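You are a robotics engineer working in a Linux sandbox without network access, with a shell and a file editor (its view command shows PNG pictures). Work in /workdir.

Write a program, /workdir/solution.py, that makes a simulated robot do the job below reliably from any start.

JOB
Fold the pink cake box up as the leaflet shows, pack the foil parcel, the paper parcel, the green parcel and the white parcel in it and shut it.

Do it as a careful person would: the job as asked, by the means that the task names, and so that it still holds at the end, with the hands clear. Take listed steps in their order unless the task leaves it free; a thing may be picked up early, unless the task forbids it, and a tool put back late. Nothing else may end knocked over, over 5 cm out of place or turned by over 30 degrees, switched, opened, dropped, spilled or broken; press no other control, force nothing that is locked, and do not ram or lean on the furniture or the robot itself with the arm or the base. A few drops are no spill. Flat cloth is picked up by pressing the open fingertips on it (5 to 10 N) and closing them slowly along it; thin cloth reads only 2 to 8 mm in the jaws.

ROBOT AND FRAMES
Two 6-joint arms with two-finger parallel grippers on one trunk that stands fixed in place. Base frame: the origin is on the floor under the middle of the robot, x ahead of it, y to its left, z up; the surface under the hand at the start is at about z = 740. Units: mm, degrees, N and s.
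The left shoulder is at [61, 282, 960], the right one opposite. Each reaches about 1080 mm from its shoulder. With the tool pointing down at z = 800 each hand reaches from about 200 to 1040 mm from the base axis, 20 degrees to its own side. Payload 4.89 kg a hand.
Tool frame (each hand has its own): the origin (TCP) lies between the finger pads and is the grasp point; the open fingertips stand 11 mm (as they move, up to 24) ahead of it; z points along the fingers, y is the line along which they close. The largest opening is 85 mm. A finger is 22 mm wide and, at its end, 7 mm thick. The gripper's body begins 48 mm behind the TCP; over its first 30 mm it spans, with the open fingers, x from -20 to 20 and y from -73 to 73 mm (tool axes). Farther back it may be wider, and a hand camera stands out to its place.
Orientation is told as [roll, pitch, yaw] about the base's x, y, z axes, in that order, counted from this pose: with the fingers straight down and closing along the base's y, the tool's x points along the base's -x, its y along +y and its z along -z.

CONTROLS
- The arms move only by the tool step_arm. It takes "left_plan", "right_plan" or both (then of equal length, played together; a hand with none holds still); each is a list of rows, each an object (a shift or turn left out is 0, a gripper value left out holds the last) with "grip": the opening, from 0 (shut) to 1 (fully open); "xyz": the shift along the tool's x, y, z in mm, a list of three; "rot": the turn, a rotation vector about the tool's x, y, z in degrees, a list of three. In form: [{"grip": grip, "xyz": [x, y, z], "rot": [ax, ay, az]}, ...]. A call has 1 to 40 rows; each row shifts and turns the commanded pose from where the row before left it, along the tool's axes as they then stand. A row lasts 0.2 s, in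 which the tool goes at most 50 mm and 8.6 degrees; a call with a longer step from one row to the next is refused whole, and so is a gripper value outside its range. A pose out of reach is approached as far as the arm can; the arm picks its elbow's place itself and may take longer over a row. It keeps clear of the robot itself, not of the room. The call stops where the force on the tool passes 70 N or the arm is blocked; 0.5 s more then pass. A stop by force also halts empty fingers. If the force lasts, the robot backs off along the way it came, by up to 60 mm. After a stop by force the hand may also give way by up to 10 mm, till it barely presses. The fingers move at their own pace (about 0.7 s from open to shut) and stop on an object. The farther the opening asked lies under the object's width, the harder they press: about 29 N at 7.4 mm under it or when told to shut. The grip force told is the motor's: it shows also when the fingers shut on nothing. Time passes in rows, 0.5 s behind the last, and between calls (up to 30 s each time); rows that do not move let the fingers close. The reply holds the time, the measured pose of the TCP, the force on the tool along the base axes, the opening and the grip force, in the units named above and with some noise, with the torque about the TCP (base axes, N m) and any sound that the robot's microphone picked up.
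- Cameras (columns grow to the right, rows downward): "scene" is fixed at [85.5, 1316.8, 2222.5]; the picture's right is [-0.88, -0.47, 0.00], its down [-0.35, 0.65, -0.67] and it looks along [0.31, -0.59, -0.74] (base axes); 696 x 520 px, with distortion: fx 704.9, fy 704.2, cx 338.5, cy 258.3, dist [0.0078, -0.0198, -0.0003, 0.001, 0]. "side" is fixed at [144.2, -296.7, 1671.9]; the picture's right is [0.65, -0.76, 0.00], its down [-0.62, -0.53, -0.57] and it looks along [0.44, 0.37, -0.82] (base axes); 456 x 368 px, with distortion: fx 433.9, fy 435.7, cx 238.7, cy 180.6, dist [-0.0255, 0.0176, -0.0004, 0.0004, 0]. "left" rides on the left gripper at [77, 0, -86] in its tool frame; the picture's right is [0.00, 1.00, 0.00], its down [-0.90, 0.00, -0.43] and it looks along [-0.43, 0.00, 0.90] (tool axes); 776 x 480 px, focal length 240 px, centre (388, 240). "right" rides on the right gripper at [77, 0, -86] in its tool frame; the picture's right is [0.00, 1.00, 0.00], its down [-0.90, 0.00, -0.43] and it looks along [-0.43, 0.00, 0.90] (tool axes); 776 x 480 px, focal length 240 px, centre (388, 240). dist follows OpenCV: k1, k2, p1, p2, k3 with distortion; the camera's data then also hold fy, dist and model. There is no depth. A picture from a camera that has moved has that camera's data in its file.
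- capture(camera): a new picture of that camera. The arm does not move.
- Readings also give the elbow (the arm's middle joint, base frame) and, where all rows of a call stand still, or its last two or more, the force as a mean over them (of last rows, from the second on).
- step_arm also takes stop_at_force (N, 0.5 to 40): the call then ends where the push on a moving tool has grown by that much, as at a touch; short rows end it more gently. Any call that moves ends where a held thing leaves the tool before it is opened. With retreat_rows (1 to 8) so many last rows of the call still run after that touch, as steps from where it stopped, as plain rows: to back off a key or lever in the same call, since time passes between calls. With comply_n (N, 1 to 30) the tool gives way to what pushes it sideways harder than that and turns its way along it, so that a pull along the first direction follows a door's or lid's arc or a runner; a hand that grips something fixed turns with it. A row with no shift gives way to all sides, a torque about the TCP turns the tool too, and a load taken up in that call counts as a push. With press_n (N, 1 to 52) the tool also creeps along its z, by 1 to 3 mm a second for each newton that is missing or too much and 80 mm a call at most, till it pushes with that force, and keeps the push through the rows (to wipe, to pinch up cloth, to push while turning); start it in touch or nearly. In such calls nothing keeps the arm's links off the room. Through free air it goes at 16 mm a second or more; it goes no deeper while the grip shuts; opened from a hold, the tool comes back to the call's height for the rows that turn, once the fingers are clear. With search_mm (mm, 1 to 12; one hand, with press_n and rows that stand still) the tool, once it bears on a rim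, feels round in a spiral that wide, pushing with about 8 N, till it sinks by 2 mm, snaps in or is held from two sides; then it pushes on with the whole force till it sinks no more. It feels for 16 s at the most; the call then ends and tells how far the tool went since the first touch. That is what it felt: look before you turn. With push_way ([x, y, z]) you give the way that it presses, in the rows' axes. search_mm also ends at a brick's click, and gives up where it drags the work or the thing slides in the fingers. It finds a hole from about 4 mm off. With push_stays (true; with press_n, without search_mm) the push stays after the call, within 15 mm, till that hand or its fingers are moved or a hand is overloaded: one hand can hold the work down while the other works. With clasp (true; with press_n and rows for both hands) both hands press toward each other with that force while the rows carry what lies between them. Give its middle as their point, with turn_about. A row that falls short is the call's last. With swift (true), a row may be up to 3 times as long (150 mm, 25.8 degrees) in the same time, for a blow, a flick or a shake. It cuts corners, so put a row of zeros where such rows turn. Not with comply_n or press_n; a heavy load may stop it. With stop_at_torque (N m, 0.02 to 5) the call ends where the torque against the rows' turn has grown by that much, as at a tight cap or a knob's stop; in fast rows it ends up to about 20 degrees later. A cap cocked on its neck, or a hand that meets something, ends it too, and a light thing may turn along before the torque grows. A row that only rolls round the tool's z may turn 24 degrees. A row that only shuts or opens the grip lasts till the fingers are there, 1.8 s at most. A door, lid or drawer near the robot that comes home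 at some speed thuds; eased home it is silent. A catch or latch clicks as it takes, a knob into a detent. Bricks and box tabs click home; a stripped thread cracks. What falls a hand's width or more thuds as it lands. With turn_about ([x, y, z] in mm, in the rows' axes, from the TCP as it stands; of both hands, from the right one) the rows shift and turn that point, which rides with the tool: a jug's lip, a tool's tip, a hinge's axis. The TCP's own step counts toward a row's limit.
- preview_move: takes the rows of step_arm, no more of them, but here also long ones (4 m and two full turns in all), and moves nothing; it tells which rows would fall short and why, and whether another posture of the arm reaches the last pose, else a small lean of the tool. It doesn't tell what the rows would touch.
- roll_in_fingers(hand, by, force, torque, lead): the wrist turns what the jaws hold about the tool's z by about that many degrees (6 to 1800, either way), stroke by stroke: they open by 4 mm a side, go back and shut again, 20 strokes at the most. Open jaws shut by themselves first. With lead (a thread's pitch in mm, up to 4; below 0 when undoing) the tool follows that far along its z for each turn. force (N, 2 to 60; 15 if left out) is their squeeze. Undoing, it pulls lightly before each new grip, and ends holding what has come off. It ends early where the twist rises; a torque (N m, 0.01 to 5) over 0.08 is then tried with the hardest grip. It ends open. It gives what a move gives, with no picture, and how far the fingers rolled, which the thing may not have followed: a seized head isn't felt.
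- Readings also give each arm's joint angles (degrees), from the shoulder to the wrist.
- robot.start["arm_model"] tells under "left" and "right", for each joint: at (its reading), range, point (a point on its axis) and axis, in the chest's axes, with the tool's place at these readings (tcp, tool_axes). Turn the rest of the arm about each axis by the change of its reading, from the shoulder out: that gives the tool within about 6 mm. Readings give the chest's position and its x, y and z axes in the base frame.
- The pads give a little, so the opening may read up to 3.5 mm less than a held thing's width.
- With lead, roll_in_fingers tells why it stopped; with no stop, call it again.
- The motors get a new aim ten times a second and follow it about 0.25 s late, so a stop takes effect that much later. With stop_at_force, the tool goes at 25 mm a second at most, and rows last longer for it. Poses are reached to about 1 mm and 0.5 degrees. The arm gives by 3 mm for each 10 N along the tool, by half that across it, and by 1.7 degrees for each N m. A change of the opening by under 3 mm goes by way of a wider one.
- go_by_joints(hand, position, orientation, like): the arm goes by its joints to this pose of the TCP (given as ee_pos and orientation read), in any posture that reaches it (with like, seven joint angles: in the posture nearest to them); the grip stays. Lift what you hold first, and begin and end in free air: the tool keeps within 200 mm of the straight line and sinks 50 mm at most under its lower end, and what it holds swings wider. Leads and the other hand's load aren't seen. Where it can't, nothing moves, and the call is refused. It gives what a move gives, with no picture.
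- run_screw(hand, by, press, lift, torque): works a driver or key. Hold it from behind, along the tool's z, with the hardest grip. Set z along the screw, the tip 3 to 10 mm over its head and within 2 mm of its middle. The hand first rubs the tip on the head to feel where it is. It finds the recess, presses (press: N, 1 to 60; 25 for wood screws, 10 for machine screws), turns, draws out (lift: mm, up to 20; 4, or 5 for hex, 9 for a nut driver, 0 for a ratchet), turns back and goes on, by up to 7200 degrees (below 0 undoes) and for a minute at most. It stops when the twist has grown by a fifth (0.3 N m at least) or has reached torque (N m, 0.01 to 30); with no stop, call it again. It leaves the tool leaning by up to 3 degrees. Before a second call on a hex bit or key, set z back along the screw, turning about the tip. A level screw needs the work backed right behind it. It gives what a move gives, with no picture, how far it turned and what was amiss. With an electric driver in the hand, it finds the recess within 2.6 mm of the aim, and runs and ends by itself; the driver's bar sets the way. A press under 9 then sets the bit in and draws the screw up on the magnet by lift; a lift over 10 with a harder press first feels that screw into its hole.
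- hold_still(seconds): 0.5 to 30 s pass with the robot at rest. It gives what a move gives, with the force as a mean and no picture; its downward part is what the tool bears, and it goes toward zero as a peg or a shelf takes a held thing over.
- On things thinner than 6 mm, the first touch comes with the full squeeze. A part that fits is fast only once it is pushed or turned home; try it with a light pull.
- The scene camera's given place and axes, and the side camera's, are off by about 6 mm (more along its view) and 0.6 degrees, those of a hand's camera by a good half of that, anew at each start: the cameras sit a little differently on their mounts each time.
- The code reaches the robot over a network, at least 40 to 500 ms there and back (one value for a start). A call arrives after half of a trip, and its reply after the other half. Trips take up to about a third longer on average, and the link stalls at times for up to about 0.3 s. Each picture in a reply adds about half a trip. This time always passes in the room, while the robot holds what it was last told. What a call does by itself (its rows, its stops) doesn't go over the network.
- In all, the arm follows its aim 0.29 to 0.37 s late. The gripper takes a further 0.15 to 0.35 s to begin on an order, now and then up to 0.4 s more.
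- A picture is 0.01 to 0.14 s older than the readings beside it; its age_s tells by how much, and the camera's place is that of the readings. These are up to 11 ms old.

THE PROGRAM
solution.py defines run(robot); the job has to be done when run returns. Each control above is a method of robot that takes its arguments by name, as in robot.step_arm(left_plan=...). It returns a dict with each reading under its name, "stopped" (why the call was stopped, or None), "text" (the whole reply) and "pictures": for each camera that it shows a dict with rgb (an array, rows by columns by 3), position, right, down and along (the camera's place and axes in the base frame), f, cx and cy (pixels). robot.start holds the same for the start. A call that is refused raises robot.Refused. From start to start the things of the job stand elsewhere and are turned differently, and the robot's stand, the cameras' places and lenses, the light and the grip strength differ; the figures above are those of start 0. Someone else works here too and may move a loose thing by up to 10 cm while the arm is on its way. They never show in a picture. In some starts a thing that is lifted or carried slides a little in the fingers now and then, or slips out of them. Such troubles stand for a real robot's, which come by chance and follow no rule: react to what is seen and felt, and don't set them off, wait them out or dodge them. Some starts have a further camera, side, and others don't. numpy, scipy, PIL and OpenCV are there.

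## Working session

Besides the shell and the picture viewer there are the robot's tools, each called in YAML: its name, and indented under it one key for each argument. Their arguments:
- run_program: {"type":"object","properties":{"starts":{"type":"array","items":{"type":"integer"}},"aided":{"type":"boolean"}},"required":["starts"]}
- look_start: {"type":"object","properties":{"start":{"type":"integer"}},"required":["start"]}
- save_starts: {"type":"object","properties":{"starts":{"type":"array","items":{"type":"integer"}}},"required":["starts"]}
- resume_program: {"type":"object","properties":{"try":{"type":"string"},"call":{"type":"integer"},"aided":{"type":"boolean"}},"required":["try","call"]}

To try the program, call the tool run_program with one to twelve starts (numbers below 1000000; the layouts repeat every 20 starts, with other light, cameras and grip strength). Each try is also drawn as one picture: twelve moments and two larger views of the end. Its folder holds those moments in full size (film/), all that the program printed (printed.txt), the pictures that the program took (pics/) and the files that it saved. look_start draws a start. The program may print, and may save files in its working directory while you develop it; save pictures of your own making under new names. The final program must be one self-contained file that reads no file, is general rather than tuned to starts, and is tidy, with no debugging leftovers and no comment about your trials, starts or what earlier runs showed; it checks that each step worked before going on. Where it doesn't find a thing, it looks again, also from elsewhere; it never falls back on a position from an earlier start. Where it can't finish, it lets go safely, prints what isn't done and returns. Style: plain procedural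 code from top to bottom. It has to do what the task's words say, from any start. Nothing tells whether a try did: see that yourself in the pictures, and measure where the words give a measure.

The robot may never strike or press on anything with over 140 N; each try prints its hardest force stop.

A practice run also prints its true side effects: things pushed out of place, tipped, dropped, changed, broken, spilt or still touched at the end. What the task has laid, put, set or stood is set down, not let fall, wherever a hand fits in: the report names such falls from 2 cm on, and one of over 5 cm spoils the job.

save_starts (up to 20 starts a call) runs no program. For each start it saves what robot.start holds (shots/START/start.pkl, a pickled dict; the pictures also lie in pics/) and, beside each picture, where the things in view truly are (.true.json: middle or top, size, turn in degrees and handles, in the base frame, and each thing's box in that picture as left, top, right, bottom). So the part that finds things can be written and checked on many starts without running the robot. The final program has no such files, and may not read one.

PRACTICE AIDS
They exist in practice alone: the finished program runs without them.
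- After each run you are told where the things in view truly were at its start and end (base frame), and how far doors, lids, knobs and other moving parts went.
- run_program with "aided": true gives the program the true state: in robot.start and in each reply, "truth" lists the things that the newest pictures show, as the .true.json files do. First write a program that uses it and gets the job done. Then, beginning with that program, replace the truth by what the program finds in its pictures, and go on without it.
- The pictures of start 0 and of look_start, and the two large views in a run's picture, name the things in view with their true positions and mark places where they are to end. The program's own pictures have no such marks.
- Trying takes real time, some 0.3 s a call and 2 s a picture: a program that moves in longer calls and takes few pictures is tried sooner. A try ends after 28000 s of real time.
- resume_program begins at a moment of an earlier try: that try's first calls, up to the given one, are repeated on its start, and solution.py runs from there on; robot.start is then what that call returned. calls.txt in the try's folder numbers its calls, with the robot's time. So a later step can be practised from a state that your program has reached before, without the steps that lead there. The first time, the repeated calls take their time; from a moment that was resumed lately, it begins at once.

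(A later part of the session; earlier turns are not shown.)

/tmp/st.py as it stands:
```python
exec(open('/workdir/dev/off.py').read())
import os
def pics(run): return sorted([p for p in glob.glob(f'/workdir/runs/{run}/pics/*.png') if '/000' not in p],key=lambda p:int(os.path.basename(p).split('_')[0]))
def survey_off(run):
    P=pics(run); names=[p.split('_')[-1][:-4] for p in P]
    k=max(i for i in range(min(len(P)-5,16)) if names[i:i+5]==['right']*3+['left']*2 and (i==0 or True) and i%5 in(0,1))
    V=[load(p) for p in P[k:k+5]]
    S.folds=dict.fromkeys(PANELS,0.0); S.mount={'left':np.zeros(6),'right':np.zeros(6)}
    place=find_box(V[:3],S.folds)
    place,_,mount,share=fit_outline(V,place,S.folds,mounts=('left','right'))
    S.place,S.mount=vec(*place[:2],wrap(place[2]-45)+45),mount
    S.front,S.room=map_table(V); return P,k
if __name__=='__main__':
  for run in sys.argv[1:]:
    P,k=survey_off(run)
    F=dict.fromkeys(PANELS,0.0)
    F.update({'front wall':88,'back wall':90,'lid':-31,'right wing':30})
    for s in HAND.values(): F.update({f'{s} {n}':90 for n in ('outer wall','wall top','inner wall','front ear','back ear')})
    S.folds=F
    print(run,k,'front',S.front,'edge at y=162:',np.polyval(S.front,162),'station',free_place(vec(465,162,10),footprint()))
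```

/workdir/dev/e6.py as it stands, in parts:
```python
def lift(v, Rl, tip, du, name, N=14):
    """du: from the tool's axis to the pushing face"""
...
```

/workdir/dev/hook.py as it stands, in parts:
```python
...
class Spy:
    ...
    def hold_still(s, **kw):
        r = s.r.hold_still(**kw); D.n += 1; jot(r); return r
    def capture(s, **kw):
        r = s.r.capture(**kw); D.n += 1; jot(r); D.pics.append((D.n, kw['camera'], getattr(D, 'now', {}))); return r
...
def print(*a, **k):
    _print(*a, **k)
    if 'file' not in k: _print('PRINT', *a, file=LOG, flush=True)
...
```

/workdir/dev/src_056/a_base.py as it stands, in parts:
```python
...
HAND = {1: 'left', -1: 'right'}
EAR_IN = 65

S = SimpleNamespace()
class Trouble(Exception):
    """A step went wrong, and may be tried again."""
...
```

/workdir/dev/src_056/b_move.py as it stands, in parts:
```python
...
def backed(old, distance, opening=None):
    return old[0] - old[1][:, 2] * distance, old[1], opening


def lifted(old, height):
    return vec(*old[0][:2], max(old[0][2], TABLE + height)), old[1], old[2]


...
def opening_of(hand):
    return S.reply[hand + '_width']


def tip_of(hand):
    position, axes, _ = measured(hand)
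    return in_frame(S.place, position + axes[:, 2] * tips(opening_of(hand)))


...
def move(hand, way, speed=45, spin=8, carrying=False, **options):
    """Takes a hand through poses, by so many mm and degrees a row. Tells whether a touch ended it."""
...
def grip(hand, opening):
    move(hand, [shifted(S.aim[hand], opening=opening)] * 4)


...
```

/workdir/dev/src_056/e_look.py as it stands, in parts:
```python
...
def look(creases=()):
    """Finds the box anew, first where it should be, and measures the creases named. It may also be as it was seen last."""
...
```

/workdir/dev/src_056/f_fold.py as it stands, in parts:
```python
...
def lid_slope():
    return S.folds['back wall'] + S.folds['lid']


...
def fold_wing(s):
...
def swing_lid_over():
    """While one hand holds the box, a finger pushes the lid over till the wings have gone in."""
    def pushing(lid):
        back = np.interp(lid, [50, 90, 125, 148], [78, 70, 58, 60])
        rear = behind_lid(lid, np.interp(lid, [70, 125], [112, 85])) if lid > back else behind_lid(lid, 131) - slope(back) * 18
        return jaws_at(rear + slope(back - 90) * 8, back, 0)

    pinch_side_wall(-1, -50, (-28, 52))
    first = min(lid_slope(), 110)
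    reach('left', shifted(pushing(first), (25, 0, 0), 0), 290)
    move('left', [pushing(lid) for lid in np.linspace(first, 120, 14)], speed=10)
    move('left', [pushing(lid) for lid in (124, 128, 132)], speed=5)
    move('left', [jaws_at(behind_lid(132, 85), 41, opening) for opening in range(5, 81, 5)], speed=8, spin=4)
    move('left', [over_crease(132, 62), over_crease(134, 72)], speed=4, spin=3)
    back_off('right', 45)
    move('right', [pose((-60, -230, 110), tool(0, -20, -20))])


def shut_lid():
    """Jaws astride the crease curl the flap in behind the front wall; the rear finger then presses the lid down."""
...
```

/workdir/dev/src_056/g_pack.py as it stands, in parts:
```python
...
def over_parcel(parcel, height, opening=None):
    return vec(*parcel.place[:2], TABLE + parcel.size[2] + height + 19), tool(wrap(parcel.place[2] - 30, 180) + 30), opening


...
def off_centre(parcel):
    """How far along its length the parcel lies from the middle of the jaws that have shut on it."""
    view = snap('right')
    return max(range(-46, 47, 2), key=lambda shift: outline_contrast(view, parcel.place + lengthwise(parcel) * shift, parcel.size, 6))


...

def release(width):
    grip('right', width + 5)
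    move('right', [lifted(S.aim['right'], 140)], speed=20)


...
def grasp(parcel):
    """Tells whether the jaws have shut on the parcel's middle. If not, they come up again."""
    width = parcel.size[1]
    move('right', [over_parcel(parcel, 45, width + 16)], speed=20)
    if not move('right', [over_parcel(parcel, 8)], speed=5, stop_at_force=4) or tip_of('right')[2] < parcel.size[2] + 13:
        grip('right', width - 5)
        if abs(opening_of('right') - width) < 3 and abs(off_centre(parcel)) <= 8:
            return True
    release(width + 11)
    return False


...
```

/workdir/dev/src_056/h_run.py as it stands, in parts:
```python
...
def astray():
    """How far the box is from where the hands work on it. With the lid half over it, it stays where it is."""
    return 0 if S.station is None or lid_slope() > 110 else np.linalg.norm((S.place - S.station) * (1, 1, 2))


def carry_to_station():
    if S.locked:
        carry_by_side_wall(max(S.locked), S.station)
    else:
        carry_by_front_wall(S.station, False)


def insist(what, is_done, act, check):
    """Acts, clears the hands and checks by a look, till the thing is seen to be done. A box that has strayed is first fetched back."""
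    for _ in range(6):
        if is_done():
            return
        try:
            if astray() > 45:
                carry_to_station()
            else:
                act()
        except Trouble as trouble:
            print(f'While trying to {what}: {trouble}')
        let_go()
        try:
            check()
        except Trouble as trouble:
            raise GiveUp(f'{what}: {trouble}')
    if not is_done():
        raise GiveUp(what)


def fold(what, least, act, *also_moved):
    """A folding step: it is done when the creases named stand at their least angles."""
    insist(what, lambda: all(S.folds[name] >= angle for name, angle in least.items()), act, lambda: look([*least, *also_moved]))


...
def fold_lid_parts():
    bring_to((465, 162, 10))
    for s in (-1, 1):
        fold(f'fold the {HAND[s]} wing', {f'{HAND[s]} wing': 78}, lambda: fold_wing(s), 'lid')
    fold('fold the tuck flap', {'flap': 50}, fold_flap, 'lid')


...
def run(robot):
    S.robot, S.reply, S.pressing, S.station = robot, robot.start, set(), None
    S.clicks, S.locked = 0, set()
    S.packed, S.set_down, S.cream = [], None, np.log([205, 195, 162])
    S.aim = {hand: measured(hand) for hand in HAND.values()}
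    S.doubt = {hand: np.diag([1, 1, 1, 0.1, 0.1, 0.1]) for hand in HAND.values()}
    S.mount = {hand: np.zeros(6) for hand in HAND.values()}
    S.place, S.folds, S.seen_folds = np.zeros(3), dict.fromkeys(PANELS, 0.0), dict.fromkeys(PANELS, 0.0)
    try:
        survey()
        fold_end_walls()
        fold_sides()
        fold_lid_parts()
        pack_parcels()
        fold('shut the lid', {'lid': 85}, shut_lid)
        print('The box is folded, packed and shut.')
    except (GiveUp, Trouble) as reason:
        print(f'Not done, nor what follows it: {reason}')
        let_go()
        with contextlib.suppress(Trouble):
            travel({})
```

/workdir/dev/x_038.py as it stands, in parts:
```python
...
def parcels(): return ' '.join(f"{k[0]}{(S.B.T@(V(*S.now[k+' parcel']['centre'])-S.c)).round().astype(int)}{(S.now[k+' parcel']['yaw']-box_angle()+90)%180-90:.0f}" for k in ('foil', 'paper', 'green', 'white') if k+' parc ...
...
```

```bash
cd /workdir && cat > solution.py <<'EOF'
def run(robot):
    for k in range(2):
        for cam in ('right', 'left'):
            r = robot.capture(camera=cam)
            print(cam, {t['name'][14:]: t.get('now') for t in r['truth'] if 'now' in t}, [(t['centre'], t['yaw']) for t in r['truth'] if t['name'] == 'pink cake box'])
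        robot.hold_still(seconds=30)
EOF
```

```text
(no output)
```

resume_program:
  try: "056_start134"
  call: 311
  aided: true

```text
start 134: the program ran to its end; ended at 1025 s after 6 calls; force stops 0; side effects: none; picture: runs/057_start134/film.png
truly, at the start (base frame, mm): pink cake box middle [470.0, 261.0, 741.0], turned -108.0 degrees; foil parcel middle [626.0, -141.0, 754.0], turned 112.0 degrees; pink cake box inside top [474.0, 260.0, 742.0], turned -108.0 degrees; paper parcel middle [570.0, -166.0, 754.0], turned 111.0 degrees; green parcel middle [513.0, -191.0, 754.0], turned 110.0 degrees; white parcel middle [456.0, -216.0, 754.0], turned 109.0 degrees; pink cake box back wall middle [563.0, 231.0, 741.0], turned to -0.0 degrees (shut 90.0, open 0.0); pink cake box lid middle [655.0, 201.0, 741.0], turned to 0.0 degrees (shut 90.0, open 0.0); serving tray middle [541.0, -178.0, 745.0], turned 111.0 degrees; pink cake box right back ear middle [520.0, 105.0, 741.0], turned to 0.0 degrees (shut 90.0, open 0.0); pink cake box left back ear middle [603.0, 358.0, 741.0], turned to 0.0 degrees (shut 90.0, open 0.0); pink cake box right lid wing middle [619.0, 84.0, 741.0], turned to 0.0 degrees (shut 90.0, open 0.0); pink cake box right outer wall middle [427.0, 130.0, 741.0], turned to 0.0 degrees (shut 90.0, open 0.0); pink cake box left lid wing middle [695.0, 316.0, 741.0], turned to 0.0 degrees (shut 90.0, open 0.0); pink cake box left outer wall middle [513.0, 392.0, 741.0], turned to 0.0 degrees (shut 90.0, open 0.0); pink cake box right wall top middle [416.0, 97.0, 741.0], turned to 0.0 degrees (shut 90.0, open 0.0)
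truly, at the end (base frame, mm): pink cake box middle [562.0, 136.0, 741.0], turned -101.0 degrees; foil parcel middle [626.0, -141.0, 754.0], turned 112.0 degrees; pink cake box inside top [566.0, 135.0, 742.0], turned -101.0 degrees; paper parcel middle [570.0, -166.0, 754.0], turned 111.0 degrees; green parcel middle [513.0, -191.0, 754.0], turned 110.0 degrees; white parcel middle [456.0, -216.0, 754.0], turned 109.0 degrees; pink cake box tuck flap middle [720.0, 105.0, 936.0], turned to -1.4 degrees (shut 90.0, open 0.0); pink cake box lid middle [668.0, 115.0, 858.0], turned to -29.0 degrees (shut 90.0, open 0.0); pink cake box left lid wing middle [692.0, 234.0, 860.0], turned to 0.4 degrees (shut 90.0, open 0.0); pink cake box right lid wing middle [630.0, 16.0, 873.0], turned to 72.3 degrees (shut 90.0, open 0.0); pink cake box left wall top middle [582.0, 238.0, 805.0], turned to 84.4 degrees (shut 90.0, open 0.0); pink cake box right wall top middle [542.0, 34.0, 805.0], turned to 87.1 degrees (shut 90.0, open 0.0); pink cake box back wall middle [629.0, 123.0, 773.0], turned to 84.8 degrees (shut 90.0, open 0.0); pink cake box left back ear middle [620.0, 230.0, 774.0], turned to 89.5 degrees (shut 90.0, open 0.0); pink cake box left inner wall middle [581.0, 235.0, 774.0], turned to 94.9 degrees (shut 90.0, open 0.0); pink cake box left outer wall middle [582.0, 240.0, 773.0], turned to 89.6 degrees (shut 90.0, open 0.0)
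truly, parts that move: pink cake box back wall turns from 90 (shut) to 0 (open) degrees: -0 at the start, -0.1 to 155.3 on the way, 84.8 at the end; pink cake box lid turns from 90 (shut) to 0 (open) degrees: 0 at the start, -53.9 to 1.1 on the way, -29 at the end; pink cake box right back ear turns from 90 (shut) to 0 (open) degrees: 0 at the start, -50.1 to 138.6 on the way, 89.5 at the end; pink cake box left back ear turns from 90 (shut) to 0 (open) degrees: 0 at the start, -26.8 to 139.3 on the way, 89.5 at the end; pink cake box right lid wing turns from 90 (shut) to 0 (open) degrees: 0 at the start, 0 to 145.9 on the way, 72.3 at the end; pink cake box right outer wall turns from 90 (shut) to 0 (open) degrees: 0 at the start, -0.4 to 90.3 on the way, 89.5 at the end; pink cake box left lid wing turns from 90 (shut) to 0 (open) degrees: 0 at the start, 0 to 0.7 on the way, 0.4 at the end; pink cake box left outer wall turns from 90 (shut) to 0 (open) degrees: 0 at the start, -0.1 to 90.4 on the way, 89.6 at the end
right {'tuck flap': -1.4, 'lid': -29.0, 'left lid wing': 0.4, 'right lid wing': 72.3, 'left wall top': 84.4, 'right wall top': 87.1, 'back wall': 84.8, 'left back ear': 89.5, 'left inner wall': 94.9, 'left outer wall': 89.6} [([562.0, 136.0, 741.0], -101.0)]
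left {'tuck flap': -1.4, 'lid': -29.0, 'left lid wing': 0.4, 'right lid wing': 72.3, 'left wall top': 84.4, 'right wall top': 87.1, 'back wall': 84.8, 'left back ear': 89.5, 'left inner wall': 94.9, 'left outer wall': 89.6} [([562.0, 136.0, 741.0], -101.0)]
right {'tuck flap': -1.4, 'lid': -29.0, 'left lid wing': 0.4, 'right lid wing': 72.3, 'left wall top': 84.4, 'right wall top': 87.1, 'back wall': 84.8, 'left back ear': 89.5, 'left inner wall': 94.9, 'left outer wall': 89.6} [([562.0, 136.0, 741.0], -101.0)]
left {'tuck flap': -1.4, 'lid': -29.0, 'left lid wing': 0.4, 'right lid wing': 72.3, 'left wall top': 84.4, 'right wall top': 87.1, 'back wall': 84.8, 'left back ear': 89.5, 'left inner wall': 94.9, 'left outer wall': 89.6} [([562.0, 136.0, 741.0], -101.0)]
```

```bash
cd /workdir && python3 - <<'EOF'
def sub(p, old, new):
    s=open(p).read(); assert s.count(old)==1,(p,old,s.count(old)); open(p,'w').write(s.replace(old,new))
sub('src/a_base.py', "EAR_IN = 65\n", "EAR_IN, WING_IN = 65, 84\n")
sub('src/f_fold.py', """    move('left', [pushing(lid) for lid in np.linspace(first, 120, 14)], speed=10)
    move('left', [pushing(lid) for lid in (124, 128, 132)], speed=5)
""", """    if move('left', [pushing(lid) for lid in (*np.linspace(first, 120, 14), 124, 128, 132)], speed=5, stop_at_force=15):
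        raise Trouble('the lid is blocked')
""")
sub('src/h_run.py', """    \"\"\"Acts, clears the hands and checks by a look, till the thing is seen to be done. A box that has strayed is first fetched back.\"\"\"
    for _ in range(6):
        if is_done():
            return
        try:
            if astray() > 45:
                carry_to_station()
            else:
                act()
        except Trouble as trouble:
            print(f'While trying to {what}: {trouble}')
""", """    \"\"\"Acts, clears the hands and checks by a look, till the thing is seen to be done. A box that has strayed is first fetched back.\"\"\"
    leeway = 45
    for _ in range(6):
        if is_done():
            return
        try:
            if astray() > leeway:
                carry_to_station()
            else:
                act()
        except Trouble as trouble:
            print(f'While trying to {what}: {trouble}')
            leeway = 25
""")
sub('src/h_run.py', "{f'{HAND[s]} wing': 78}", "{f'{HAND[s]} wing': WING_IN}")
sub('src/h_run.py', """def run(robot):""", """def close_box():
    \"\"\"A wing that stands out would land on the side wall, and so is folded again first.\"\"\"
    splayed = [s for s, side in HAND.items() if S.folds[f'{side} wing'] < WING_IN]
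    if splayed and lid_slope() < 110:
        fold_wing(splayed[0])
    else:
        shut_lid()


def run(robot):""")
sub('src/h_run.py', "fold('shut the lid', {'lid': 85}, shut_lid)", "fold('shut the lid', {'lid': 85}, close_box, 'left wing', 'right wing')")
sub('src/g_pack.py', """def release(width):
    grip('right', width + 5)
    move('right', [lifted(S.aim['right'], 140)], speed=20)
""", """def release(opening):
    \"\"\"Opens the jaws and draws them out, slowly while they are between parcels.\"\"\"
    grip('right', opening)
    move('right', [lifted(S.aim['right'], height) for height in (34, 38, 42, 46, 50, 140)], speed=20)
""")
sub('src/g_pack.py', """    if not move('right', [over_parcel(parcel, 8)], speed=5, stop_at_force=4) or tip_of('right')[2] < parcel.size[2] + 13:
        grip('right', width - 5)
        if abs(opening_of('right') - width) < 3 and abs(off_centre(parcel)) <= 8:
            return True
    release(width + 11)
    return False
""", """    if move('right', [over_parcel(parcel, 8)], speed=5, stop_at_force=4) and tip_of('right')[2] > parcel.size[2] + 13:
        # A finger has landed on a neighbour. If the parcel leans on that, the closing jaws tip it off.
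        move('right', [backed(S.aim['right'], 4)] + [backed(S.aim['right'], 4, opening) for opening in range(int(width) + 11, 15, -5)])
    else:
        grip('right', width - 5)
        if abs(opening_of('right') - width) < 3 and abs(off_centre(parcel)) <= 8:
            return True
    release(width + 16)
    return False
""")
sub('src/g_pack.py', """            release(width)
        raise
    release(width)
""", """            release(width + 5)
        raise
    release(opening_of('right') + 4)
""")
EOF
cat dev/crowd.py; cat runs/055_start66/log.txt | cut -c1-160 | tail -50
```

```text
def fold_end_walls():
    S.packed=[]; k=int(abs(S.place[0])+abs(S.place[1]))
    def truth(): 
        snap('right'); T=D.pics[-1][2]; return {n[:-7]:t for n,t in T.items() if 'parcel' in n}
    def show(tag):
        T=truth(); log(tag, *[f"{n[0]}{in_frame(first.place,t['centre']).round().astype(int)}{wrap(t['yaw']-first.place[2],180):.0f}/{t.get('tilt')}" for n,t in T.items()], 'tray', D.T['serving tray']['centre'])
    for trial,(side,along,yaw) in enumerate(CASES[k%3::3]):
        name='paper'
        home=hover_over(name,[]); T=truth()
        if trial==0: first=home; g0=hover_over('green',[]); home=hover_over(name,[]); way=unit((g0.place-home.place)*(1,1,0)); al=lengthwise(home)
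        try:
            if not grasp(home): home=take(name,[])
            there=SimpleNamespace(place=first.place+way*side+al*along+vec(0,0,yaw),size=home.size)
            move('right',[over_parcel(home,70),over_parcel(there,70)],speed=15); grip('right',60); move('right',[over_parcel(there,130,85)])
            show(f'CASE {side} {along} {yaw} dropped')
            p=take(name,[]); log('TAKEN')
            move('right',[over_parcel(p,70),over_parcel(first,70),over_parcel(first,30)],speed=15); lower_to(over_parcel(first,0)); release(p.size[1]); show('back')
            p=take('green',[]); move('right',[over_parcel(p,60),over_parcel(g0,60),over_parcel(g0,30)],speed=15); lower_to(over_parcel(g0,0)); release(p.size[1]); show('reset')
        except Trouble as t:
            log('FAILED',t); let_go(); show('left'); break
    raise SystemExit
CASES=[(62,5,0),(45,5,35),(90,0,0),(33,0,0),(42,0,0),(28,0,20),(40,-20,10),(36,15,0),(55,-25,-15)]
27 r[   0 -426    7] F[ 1 -1  1] w35.9 
29 r[ -41 -442   70] F[ 0  0 -1] w35.9 p[ -41 -442   77]-31
30 r[ -41 -442   74] F[0 0 0] w60.4 p[ -36 -439   31]-33
31 r[ -41 -443  141] F[0 1 1] 
CASE 45 5 35 dropped f[  4 -61  14]2/0 p[ 3 37 31]33/26 g[-4 63 14]-0/0 w[ -7 125  14]-1/0 tray [645.0, -167.0, 745.0]
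34    parcels white:[0.6 0.2]-0 c1.00 foil:[0.2 0.3]1 c0.92 paper:[ 3.5 -4.3]6 c0.77
35 r[ -34 -444  121] F[-1  0  0] 
36    parcels white:[1.1 1.6]-0 c0.94 white:[134.8 129.3]4 c0.74 paper:[ 3.5 -3.4]-0 c0.68
37 r[ -33 -443   48] F[0 1 0] w51.3 
38 r[ -33 -443   25] F[0 0 1] w51.3 TOUCH 
39 r[ -33 -443   25] F[1 2 1] w51.3 
40 r[ -34 -442  120] F[ 0  1 -1] w51.3 
42    parcels white:[0.6 0.5]0 c1.00 foil:[-1.2  0.8]-1 c0.93 paper:[ 2.8 -3.7]5 c0.78
43 r[ -32 -445  122] F[0 1 0] 
44    parcels white:[1.1 1.5]0 c0.95 white:[134.8 129.3]3 c0.73 paper:[ 2.5 -3.4]0 c0.68 foil:[ 23.6 -59.2]88 c0.60
45    parcels white:[0.1 2.8]-0 c0.88 white:[133.8 129.7]2 c0.75 paper:[ 3.5 -4. ]2 c0.68
47    parcels white:[0.7 0.3]0 c1.00 foil:[-0.7 -0.6]-1 c0.92 paper:[ 2.6 -3.2]5 c0.77
48 r[ -33 -444  121] F[-1 -1  1] 
49    parcels white:[0.3 3. ]0 c0.88 white:[134.3 129.4]2 c0.76 paper:[ 3.9 -4. ]6 c0.65 foil:[ 24.5 -58.4]90 c0.60
50 r[ -31 -444  121] F[-1  0  1] 
51    parcels white:[1.2 1.6]-0 c0.95 white:[134.2 129.2]4 c0.75 unknown:at[ 623.4 -187.6  128.6] c0.65 foil:[ 23.8 -59. ]-90 c0.60
53    parcels white:[-0.5  1. ]-0 c1.00 foil:[5.5 4.5]0 c0.98 paper:[1.4 4.7]-3 c0.88 unknown:at[ 642.9 -213.4  131.3] c0.50
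54 r[ -34 -435  120] F[0 0 1] 
55    parcels white:[1.1 1. ]-0 c0.93 white:[134.9 130.5]5 c0.77 paper:[-6.3  3.4]-0 c0.62 TOP
56 r[ -41 -433  143] F[-1  1  0] 
57    parcels white:[1.4 1.5]-0 c0.96 white:[133.2 130.1]4 c0.82 paper:[ 4.4 -5.6]5 c0.69
58 r[ -32 -445   48] F[-1 -1  0] w51.2 
59 r[ -31 -446   25] F[-1  0  2] w51.2 TOUCH 
60 r[ -31 -446   25] F[-1  0  0] w51.2 
61 r[ -32 -446  120] F[ 1  0 -1] w51.2 
63    parcels white:[0.7 0.6]0 c1.00 foil:[-0.  -0.4]-1 c0.94 paper:[ 3.  -3.5]5 c0.77
64 r[ -35 -443  122] F[ 1 -1  0] 
65    parcels white:[1.5 1.7]0 c0.94 white:[134.7 129.7]2 c0.71 paper:[ 4.1 -3.8]2 c0.68 foil:[ 24.1 -58.6]88 c0.60
66    parcels white:[1.5 1.8]-0 c0.94 white:[134.3 129.8]2 c0.75 paper:[ 4.9 -4.6]7 c0.65 foil:[ 24.1 -58.4]89 c0.61
68    parcels white:[0.5 0.4]-0 c1.00 foil:[-0.3 -0.6]1 c0.92 paper:[ 1.8 -4.1]6 c0.77
69 r[ -34 -443  122] F[0 0 0] 
70    parcels white:[1.  1.7]-0 c0.94 white:[134.1 130.8]3 c0.74 paper:[ 4.  -3.7]6 c0.65 foil:[ 23.9 -59.6]90 c0.60
71 r[ -33 -443   47] F[1 0 0] w51.3 
72 r[ -33 -443   25] F[-1  0  2] w51.3 TOUCH 
73 r[ -33 -444   25] F[0 1 1] w51.3 
74 r[ -34 -444  121] F[0 1 0] w51.3 
76    parcels white:[0.8 0.6]-0 c1.00 foil:[-0.7 -1.2]-0 c0.94 paper:[ 3.2 -3.4]5 c0.77
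77 r[ -34 -443  120] F[1 0 0] 
78    parcels white:[1.  1.6]-0 c0.94 white:[134.4 129.7]2 c0.75 paper:[ 4.8 -4.7]7 c0.66 foil:[ 23.4 -58.4]-89 c0.62
79    parcels white:[1.1 1.8]1 c0.93 white:[134.2 129.7]2 c0.71 paper:[ 4.8 -4.6]7 c0.66 foil:[ 23.2 -58.5]-90 c0.61
FAILED the fingers did not get round the parcel
80 r[ -33 -444  199] F[0 0 0] 
left f[  3 -62  14]2/0 p[ 2 36 31]32/26 g[-4 63 14]-0/0 w[ -7 125  14]-1/0 tray [645.0, -167.0, 745.0]
STOPPED
end t193 BW=-0 FW=0 LBE=0 LFE=-0 LIW=0 LOW=0 LWT=0 LW=0 LID=0 RBE=0 RFE=-0 RIW=0 ROW=0 RWT=0 RW=0
```

```bash
cd /workdir && python3 - <<'EOF'
def sub(p, old, new):
    s=open(p).read(); assert s.count(old)==1,(p,old,s.count(old)); open(p,'w').write(s.replace(old,new))
sub('src/g_pack.py', "[backed(S.aim['right'], 4)] + [backed(S.aim['right'], 4, opening) for opening in range(int(width) + 11, 15, -5)]", "[backed(S.aim['right'], 4, opening) for opening in np.arange(width + 16, 15, -5)]")
s=open('dev/crowd.py').read().replace('release(p.size[1])','release(p.size[1]+5)'); open('dev/crowd.py','w').write(s)
EOF
cp /tmp/st.py dev/survey_off.py
cat > /tmp/res.py <<'EOF'
__name__='x'
exec(open('/tmp/st.py').read())
import base64,zlib,subprocess
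P,k=survey_off('056_start134')
F=dict.fromkeys(PANELS,0.0)
F.update({'front wall':88,'back wall':90,'lid':-2,'right wing':88,'left wing':88,'flap':70})
for s in HAND.values(): F.update({f'{s} {n}':90 for n in ('outer wall','wall top','inner wall','front ear','back ear')})
state=dict(mount=S.mount,front=S.front,room=S.room.astype(np.float16).astype(np.float32),place=vec(515,160,10),folds=F,seen_folds=dict(F),locked={1,-1},station=vec(465,162,10),cover=None)
print(S.front)
subprocess.run(['/workdir/mk'])
open('/workdir/solution.py','a').write(f'''
def survey():
    vars(S).update(pickle.loads(zlib.decompress(base64.b64decode({base64.b64encode(zlib.compress(pickle.dumps(state))).decode()!r}))))
    look(['lid', 'left wing', 'right wing'])
fold_end_walls = fold_sides = fold_lid_parts = pack_parcels = lambda: None
''')
EOF
python3 /tmp/res.py && ls -la solution.py
```

```text
(np.float64(-5.551115123125783e-17), 230)
-rw-r--r-- 1 agent agent 123141 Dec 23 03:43 solution.py
```

resume_program:
  try: "056_start134"
  call: 501
  aided: true

```text
start 134: the program ran to its end; ended at 1679 s after 74 calls; force stops 1, the hardest at 73 N; side effects: none; picture: runs/058_start134/film.png
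truly, at the start (base frame, mm): pink cake box middle [470.0, 261.0, 741.0], turned -108.0 degrees; foil parcel middle [626.0, -141.0, 754.0], turned 112.0 degrees; pink cake box inside top [474.0, 260.0, 742.0], turned -108.0 degrees; paper parcel middle [570.0, -166.0, 754.0], turned 111.0 degrees; green parcel middle [513.0, -191.0, 754.0], turned 110.0 degrees; white parcel middle [456.0, -216.0, 754.0], turned 109.0 degrees; pink cake box back wall middle [563.0, 231.0, 741.0], turned to -0.0 degrees (shut 90.0, open 0.0); pink cake box lid middle [655.0, 201.0, 741.0], turned to 0.0 degrees (shut 90.0, open 0.0); serving tray middle [541.0, -178.0, 745.0], turned 111.0 degrees; pink cake box right back ear middle [520.0, 105.0, 741.0], turned to 0.0 degrees (shut 90.0, open 0.0); pink cake box left back ear middle [603.0, 358.0, 741.0], turned to 0.0 degrees (shut 90.0, open 0.0); pink cake box right lid wing middle [619.0, 84.0, 741.0], turned to 0.0 degrees (shut 90.0, open 0.0); pink cake box right outer wall middle [427.0, 130.0, 741.0], turned to 0.0 degrees (shut 90.0, open 0.0); pink cake box left lid wing middle [695.0, 316.0, 741.0], turned to 0.0 degrees (shut 90.0, open 0.0); pink cake box left outer wall middle [513.0, 392.0, 741.0], turned to 0.0 degrees (shut 90.0, open 0.0); pink cake box right wall top middle [416.0, 97.0, 741.0], turned to 0.0 degrees (shut 90.0, open 0.0)
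truly, at the end (base frame, mm): pink cake box middle [459.0, 158.0, 741.0], turned -78.0 degrees; foil parcel middle [461.0, 233.0, 752.0], turned 11.0 degrees; pink cake box inside top [463.0, 159.0, 742.0], turned -78.0 degrees; paper parcel middle [486.0, 91.0, 752.0], turned 8.0 degrees; green parcel middle [469.0, 198.0, 752.0], turned 11.0 degrees; white parcel middle [475.0, 146.0, 752.0], turned 10.0 degrees; pink cake box right lid wing middle [517.0, 61.0, 870.0], turned to 66.8 degrees (shut 90.0, open 0.0); serving tray middle [541.0, -178.0, 745.0], turned 111.0 degrees; pink cake box tuck flap middle [482.0, 163.0, 939.0], turned to 74.2 degrees (shut 90.0, open 0.0); pink cake box right wall top middle [481.0, 56.0, 805.0], turned to 95.3 degrees (shut 90.0, open 0.0); pink cake box right front ear middle [443.0, 48.0, 774.0], turned to 89.6 degrees (shut 90.0, open 0.0); cake box leaflet middle [736.0, 653.0, 873.0], turned -76.0 degrees; pink cake box right outer wall middle [482.0, 54.0, 773.0], turned to 89.6 degrees (shut 90.0, open 0.0); pink cake box right inner wall middle [481.0, 59.0, 773.0], turned to 84.1 degrees (shut 90.0, open 0.0); pink cake box lid middle [517.0, 170.0, 870.0], turned to 5.0 degrees (shut 90.0, open 0.0); red tea towel middle [358.0, -452.0, 758.0], its own corners [[350.0, -553.0, 741.0], [299.0, -440.0, 743.0], [318.0, -353.0, 745.0], [464.0, -444.0, 741.0]], 21% lying open
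truly, parts that move: pink cake box back wall turns from 90 (shut) to 0 (open) degrees: -0 at the start, -0 to 90.8 on the way, 90.8 at the end; pink cake box lid turns from 90 (shut) to 0 (open) degrees: 0 at the start, -51.2 to 29 on the way, 5 at the end; pink cake box right back ear turns from 90 (shut) to 0 (open) degrees: 0 at the start, 0 to 90 on the way, 89.6 at the end; pink cake box left back ear turns from 90 (shut) to 0 (open) degrees: 0 at the start, 0 to 89.6 on the way, 89.6 at the end; pink cake box right lid wing turns from 90 (shut) to 0 (open) degrees: 0 at the start, 0 to 72.3 on the way, 66.8 at the end; pink cake box right outer wall turns from 90 (shut) to 0 (open) degrees: 0 at the start, 0 to 90.4 on the way, 89.6 at the end; pink cake box left lid wing turns from 90 (shut) to 0 (open) degrees: 0 at the start, -3.4 to 148.4 on the way, 87.6 at the end; pink cake box left outer wall turns from 90 (shut) to 0 (open) degrees: 0 at the start, 0 to 90 on the way, 89.6 at the end
While trying to shut the lid: the lid is blocked
While trying to shut the lid: the lid is blocked
While trying to shut the lid: the lid is blocked
While trying to shut the lid: the lid is blocked
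While trying to shut the lid: the left hand was stopped: out of reach
Not done, nor what follows it: shut the lid
```

```bash
cd /workdir && cut -c1-220 runs/058_start134/log.txt
```

```text
BEGIN 03:50:49
1 l[ 77  -8 299] F[ 0 -1  0] BW=90 FLAP=75 f[-38  70  12]8 g[-35  34  12]8 LWT=83 LW=88 LID=5 p[-24 -74  12]6 RBE=90 RFE=90 RIW=83 ROW=90 RWT=97 RW=67 w[-32 -19  12]7 box[470 149 741  18]
5 == look [472.2 147.9  18.2] err[ 2.9 -0.6  0.2] LID=8/5 LWT=90/83 LW=88/88 RWT=90/97 RIW=90/83 RW=89/67 share0.96 cpu1.8 
#1 call 5 t443 s1491 shut the lid 1mm0.4 1mm0.1
  act
6 r[ -31 -104   53] F[ 0 -1  0] w42.7 FW=86
7 r[ -29 -104   51] F[1 0 0] w6.7 g42 box[470 147 741  18]
8 l[ 93   0 164] F[ 0  0 -1] 
9 l[ 31   1 136] F[2 0 1] TOUCH f[11 71 12]1 g[10 36 12]1 LID=24 box[467 146 741  19]
PRINT While trying to shut the lid: the lid is blocked
10 l[ 74   0 204] F[-1  1  0] LID=5
11 r[ -32 -104   52] F[0 0 0] w28.2 
12 r[ -94 -103  103] F[ 0 -1  0] w28.2 
17 == look [468.8 145.3  18.7] err[ 1.3 -1.4 -0.4] LID=4/5 LWT=90/83 LW=92/88 RWT=90/97 RIW=90/84 RW=90/67 share0.96 cpu1.7 
  act
18 r[ -34 -103   53] F[0 0 1] w41.5 
19 r[ -32 -103   52] F[1 0 0] w6.9 g42 
20 l[ 95  -2 162] F[ 0  1 -1] 
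21 l[ 33   0 135] F[2 0 2] TOUCH LID=24 p[  9 -71  12]-2 w[  9 -15  12]0 box[464 145 741  20]
PRINT While trying to shut the lid: the lid is blocked
22 l[ 75   0 202] F[0 0 1] LID=5
23 r[ -34 -103   53] F[0 0 0] w28.4 
24 r[ -96 -105  104] F[0 0 0] w28.4 
29 == look [466.3 144.7  19.3] err[ 1.2 -1.2 -0.3] LID=4/5 FLAP=79/74 LWT=90/83 LW=91/88 RWT=90/97 RIW=90/84 RW=90/67 share0.95 cpu1.3 
30 l[-16 105  47] F[-2  1  3] w42.5 LFE=90 LIW=97 LOW=90 box[466 146 741  19]
31 l[-15 105  44] F[ 0 -1  0] w6.5 g42 
32 l[  7 122  43] F[-1 -1  9] w6.5 g42 f[35 85 12]-9 g[28 50 12]-10 p[  5 -57  13]-12 w[15 -2 12]-10 box[465 163 741  10]
33 l[-15 105  45] F[0 0 0] w28.3 
34 l[-42 104 118] F[0 0 0] w28.3 
39 == look [466.3 161.7   9.9] err[ 1.4 -1.7  0. ] LID=4/5 LWT=90/81 LW=88/88 RWT=90/97 RIW=90/84 RW=91/67 share0.95 cpu1.5 
  act
40 r[ -30 -105   53] F[0 1 0] w42.5 
41 r[ -28 -105   50] F[-1  0  0] w6.7 g42 box[465 160 741  11]
42 l[ 96  -2 159] F[1 0 0] 
43 l[ 32   1 134] F[2 1 2] TOUCH f[11 72 12]1 g[11 37 12]1 LID=24 w[  8 -16  12]0 box[461 160 741  11]
PRINT While trying to shut the lid: the lid is blocked
44 l[ 75   0 200] F[ 0  0 -1] LID=5
45 r[ -30 -105   51] F[-1  0  0] w28.3 
46 r[ -90 -106  102] F[ 0 -1  0] w28.3 
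51 == look [463.2 159.3  10.9] err[ 1.  -1.5  0.2] LID=6/5 LWT=90/81 LW=86/88 RWT=90/97 RIW=90/84 RW=92/67 share0.95 cpu1.7 
  act
52 r[ -31 -103   54] F[1 0 0] w42.5 
53 r[ -29 -103   52] F[0 0 0] w6.8 g42 
54 l[ 92  -2 161] F[0 1 0] 
55 l[ 32   1 136] F[1 1 2] TOUCH f[11 75 12]0 LID=24 p[  9 -69  12]-2 box[458 160 741  12]
PRINT While trying to shut the lid: the lid is blocked
56 l[ 76  -1 201] F[1 0 0] LID=5
57 r[ -31 -103   53] F[0 0 0] w28.4 
58 r[ -91 -103  104] F[0 0 0] w28.4 
63 == look [460.6 158.8  11.8] err[ 2.1 -1.4 -0.5] LID=5/5 LWT=90/81 LW=83/88 RWT=90/97 RIW=90/84 RW=93/67 share0.95 cpu1.6 
  act
64 r[ -18 -104   45] F[1 0 0] w42.2 
65 r[ -16 -104   42] F[0 0 0] w6.6 g42 box[459 158 741  12]
66 l[-32 108 217] F[-1  1 -1] w68.4 left hand out of reach, approached as far as the arm can: row 13 (row 13: the arm would meet the robot's body; short by 19.0 mm and 0.0 degrees) 
PRINT While trying to shut the lid: the left hand was stopped: out of reach
67 r[ -17 -105   43] F[1 0 0] w28.5 RWT=95
68 r[ -63 -104  109] F[0 0 0] w28.5 LWT=81
73 == look [460.9 156.8  11.9] err[ 1.5 -0.8 -0.4] LID=4/5 FLAP=79/74 LWT=90/81 LW=85/88 RWT=90/95 RIW=90/84 RW=94/67 share0.97 cpu1.7 
PRINT Not done, nor what follows it: shut the lid
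end t715 BW=91 FLAP=74 FW=86 LFE=90 LIW=98 LOW=90 LWT=81 LW=88 LID=5 RBE=90 RFE=90 RIW=84 ROW=90 RWT=95 RW=67
```

```bash
cd /workdir && python3 - <<'EOF'
def sub(p, old, new):
    s=open(p).read(); assert s.count(old)==1,(p,old,s.count(old)); open(p,'w').write(s.replace(old,new))
s=open('src/h_run.py').read()
sub('src/h_run.py', s[s.index('def close_box'):s.index('def run(robot)')], '')
sub('src/h_run.py', "close_box, 'left wing', 'right wing')", "shut_lid)")
sub('src/h_run.py', "WING_IN}", "84}")
sub('src/a_base.py', "EAR_IN, WING_IN = 65, 84\n", "EAR_IN = 65\n")
s=open('dev/crowd.py').read()
s=s[:s.index('CASES=[')]+"CASES=[(45,5,35),(45,5,35),(45,5,35),(36,15,0),(42,0,0),(28,0,20),(40,-20,10),(33,0,0),(38,0,15)]\n"
open('dev/crowd.py','w').write(s)
EOF
./mk && cat dev/crowd.py >> solution.py && diff -r src dev/src_056
```

```text
diff -r src/d_room.py dev/src_056/d_room.py
23d22
<     # The front edge is a long thin line, beyond the robot's own stand and with bare table behind it.
25,27c24,25
<     ledge = marked - np.roll(marked, -5, axis=0)
<     lines = [(slant, x0) for slant in np.arange(-0.12, 0.13, 0.01) for x0 in range(198, 430, CELL)]
<     front = max(lines, key=lambda line: np.sum(ledge[abs(x - np.polyval(line, y)) < CELL]))
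---
>     lines = [(slant, x0) for slant in np.arange(-0.12, 0.13, 0.01) for x0 in range(170, 430, CELL)]
>     front = max(lines, key=lambda line: np.sum(marked[blocked & (abs(x - np.polyval(line, y)) < CELL)] - 1))
diff -r src/f_fold.py dev/src_056/f_fold.py
369,370c369,370
<     if move('left', [pushing(lid) for lid in (*np.linspace(first, 120, 14), 124, 128, 132)], speed=5, stop_at_force=15):
<         raise Trouble('the lid is blocked')
---
>     move('left', [pushing(lid) for lid in np.linspace(first, 120, 14)], speed=10)
>     move('left', [pushing(lid) for lid in (124, 128, 132)], speed=5)
diff -r src/g_pack.py dev/src_056/g_pack.py
171,174c171,173
< def release(opening):
<     """Opens the jaws and draws them out, slowly while they are between parcels."""
<     grip('right', opening)
<     move('right', [lifted(S.aim['right'], height) for height in (34, 38, 42, 46, 50, 140)], speed=20)
---
> def release(width):
>     grip('right', width + 5)
>     move('right', [lifted(S.aim['right'], 140)], speed=20)
205,208c204
<     if move('right', [over_parcel(parcel, 8)], speed=5, stop_at_force=4) and tip_of('right')[2] > parcel.size[2] + 13:
<         # A finger has landed on a neighbour. If the parcel leans on that, the closing jaws tip it off.
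<         move('right', [backed(S.aim['right'], 4, opening) for opening in np.arange(width + 16, 15, -5)])
<     else:
---
>     if not move('right', [over_parcel(parcel, 8)], speed=5, stop_at_force=4) or tip_of('right')[2] < parcel.size[2] + 13:
212c208
<     release(width + 16)
---
>     release(width + 11)
250c246
<             release(width + 5)
---
>             release(width)
252c248
<     release(opening_of('right') + 4)
---
>     release(width)
diff -r src/h_run.py dev/src_056/h_run.py
19d18
<     leeway = 45
24c23
<             if astray() > leeway:
---
>             if astray() > 45:
30d28
<             leeway = 25
79c77
<         fold(f'fold the {HAND[s]} wing', {f'{HAND[s]} wing': 84}, lambda: fold_wing(s), 'lid')
---
>         fold(f'fold the {HAND[s]} wing', {f'{HAND[s]} wing': 78}, lambda: fold_wing(s), 'lid')
```

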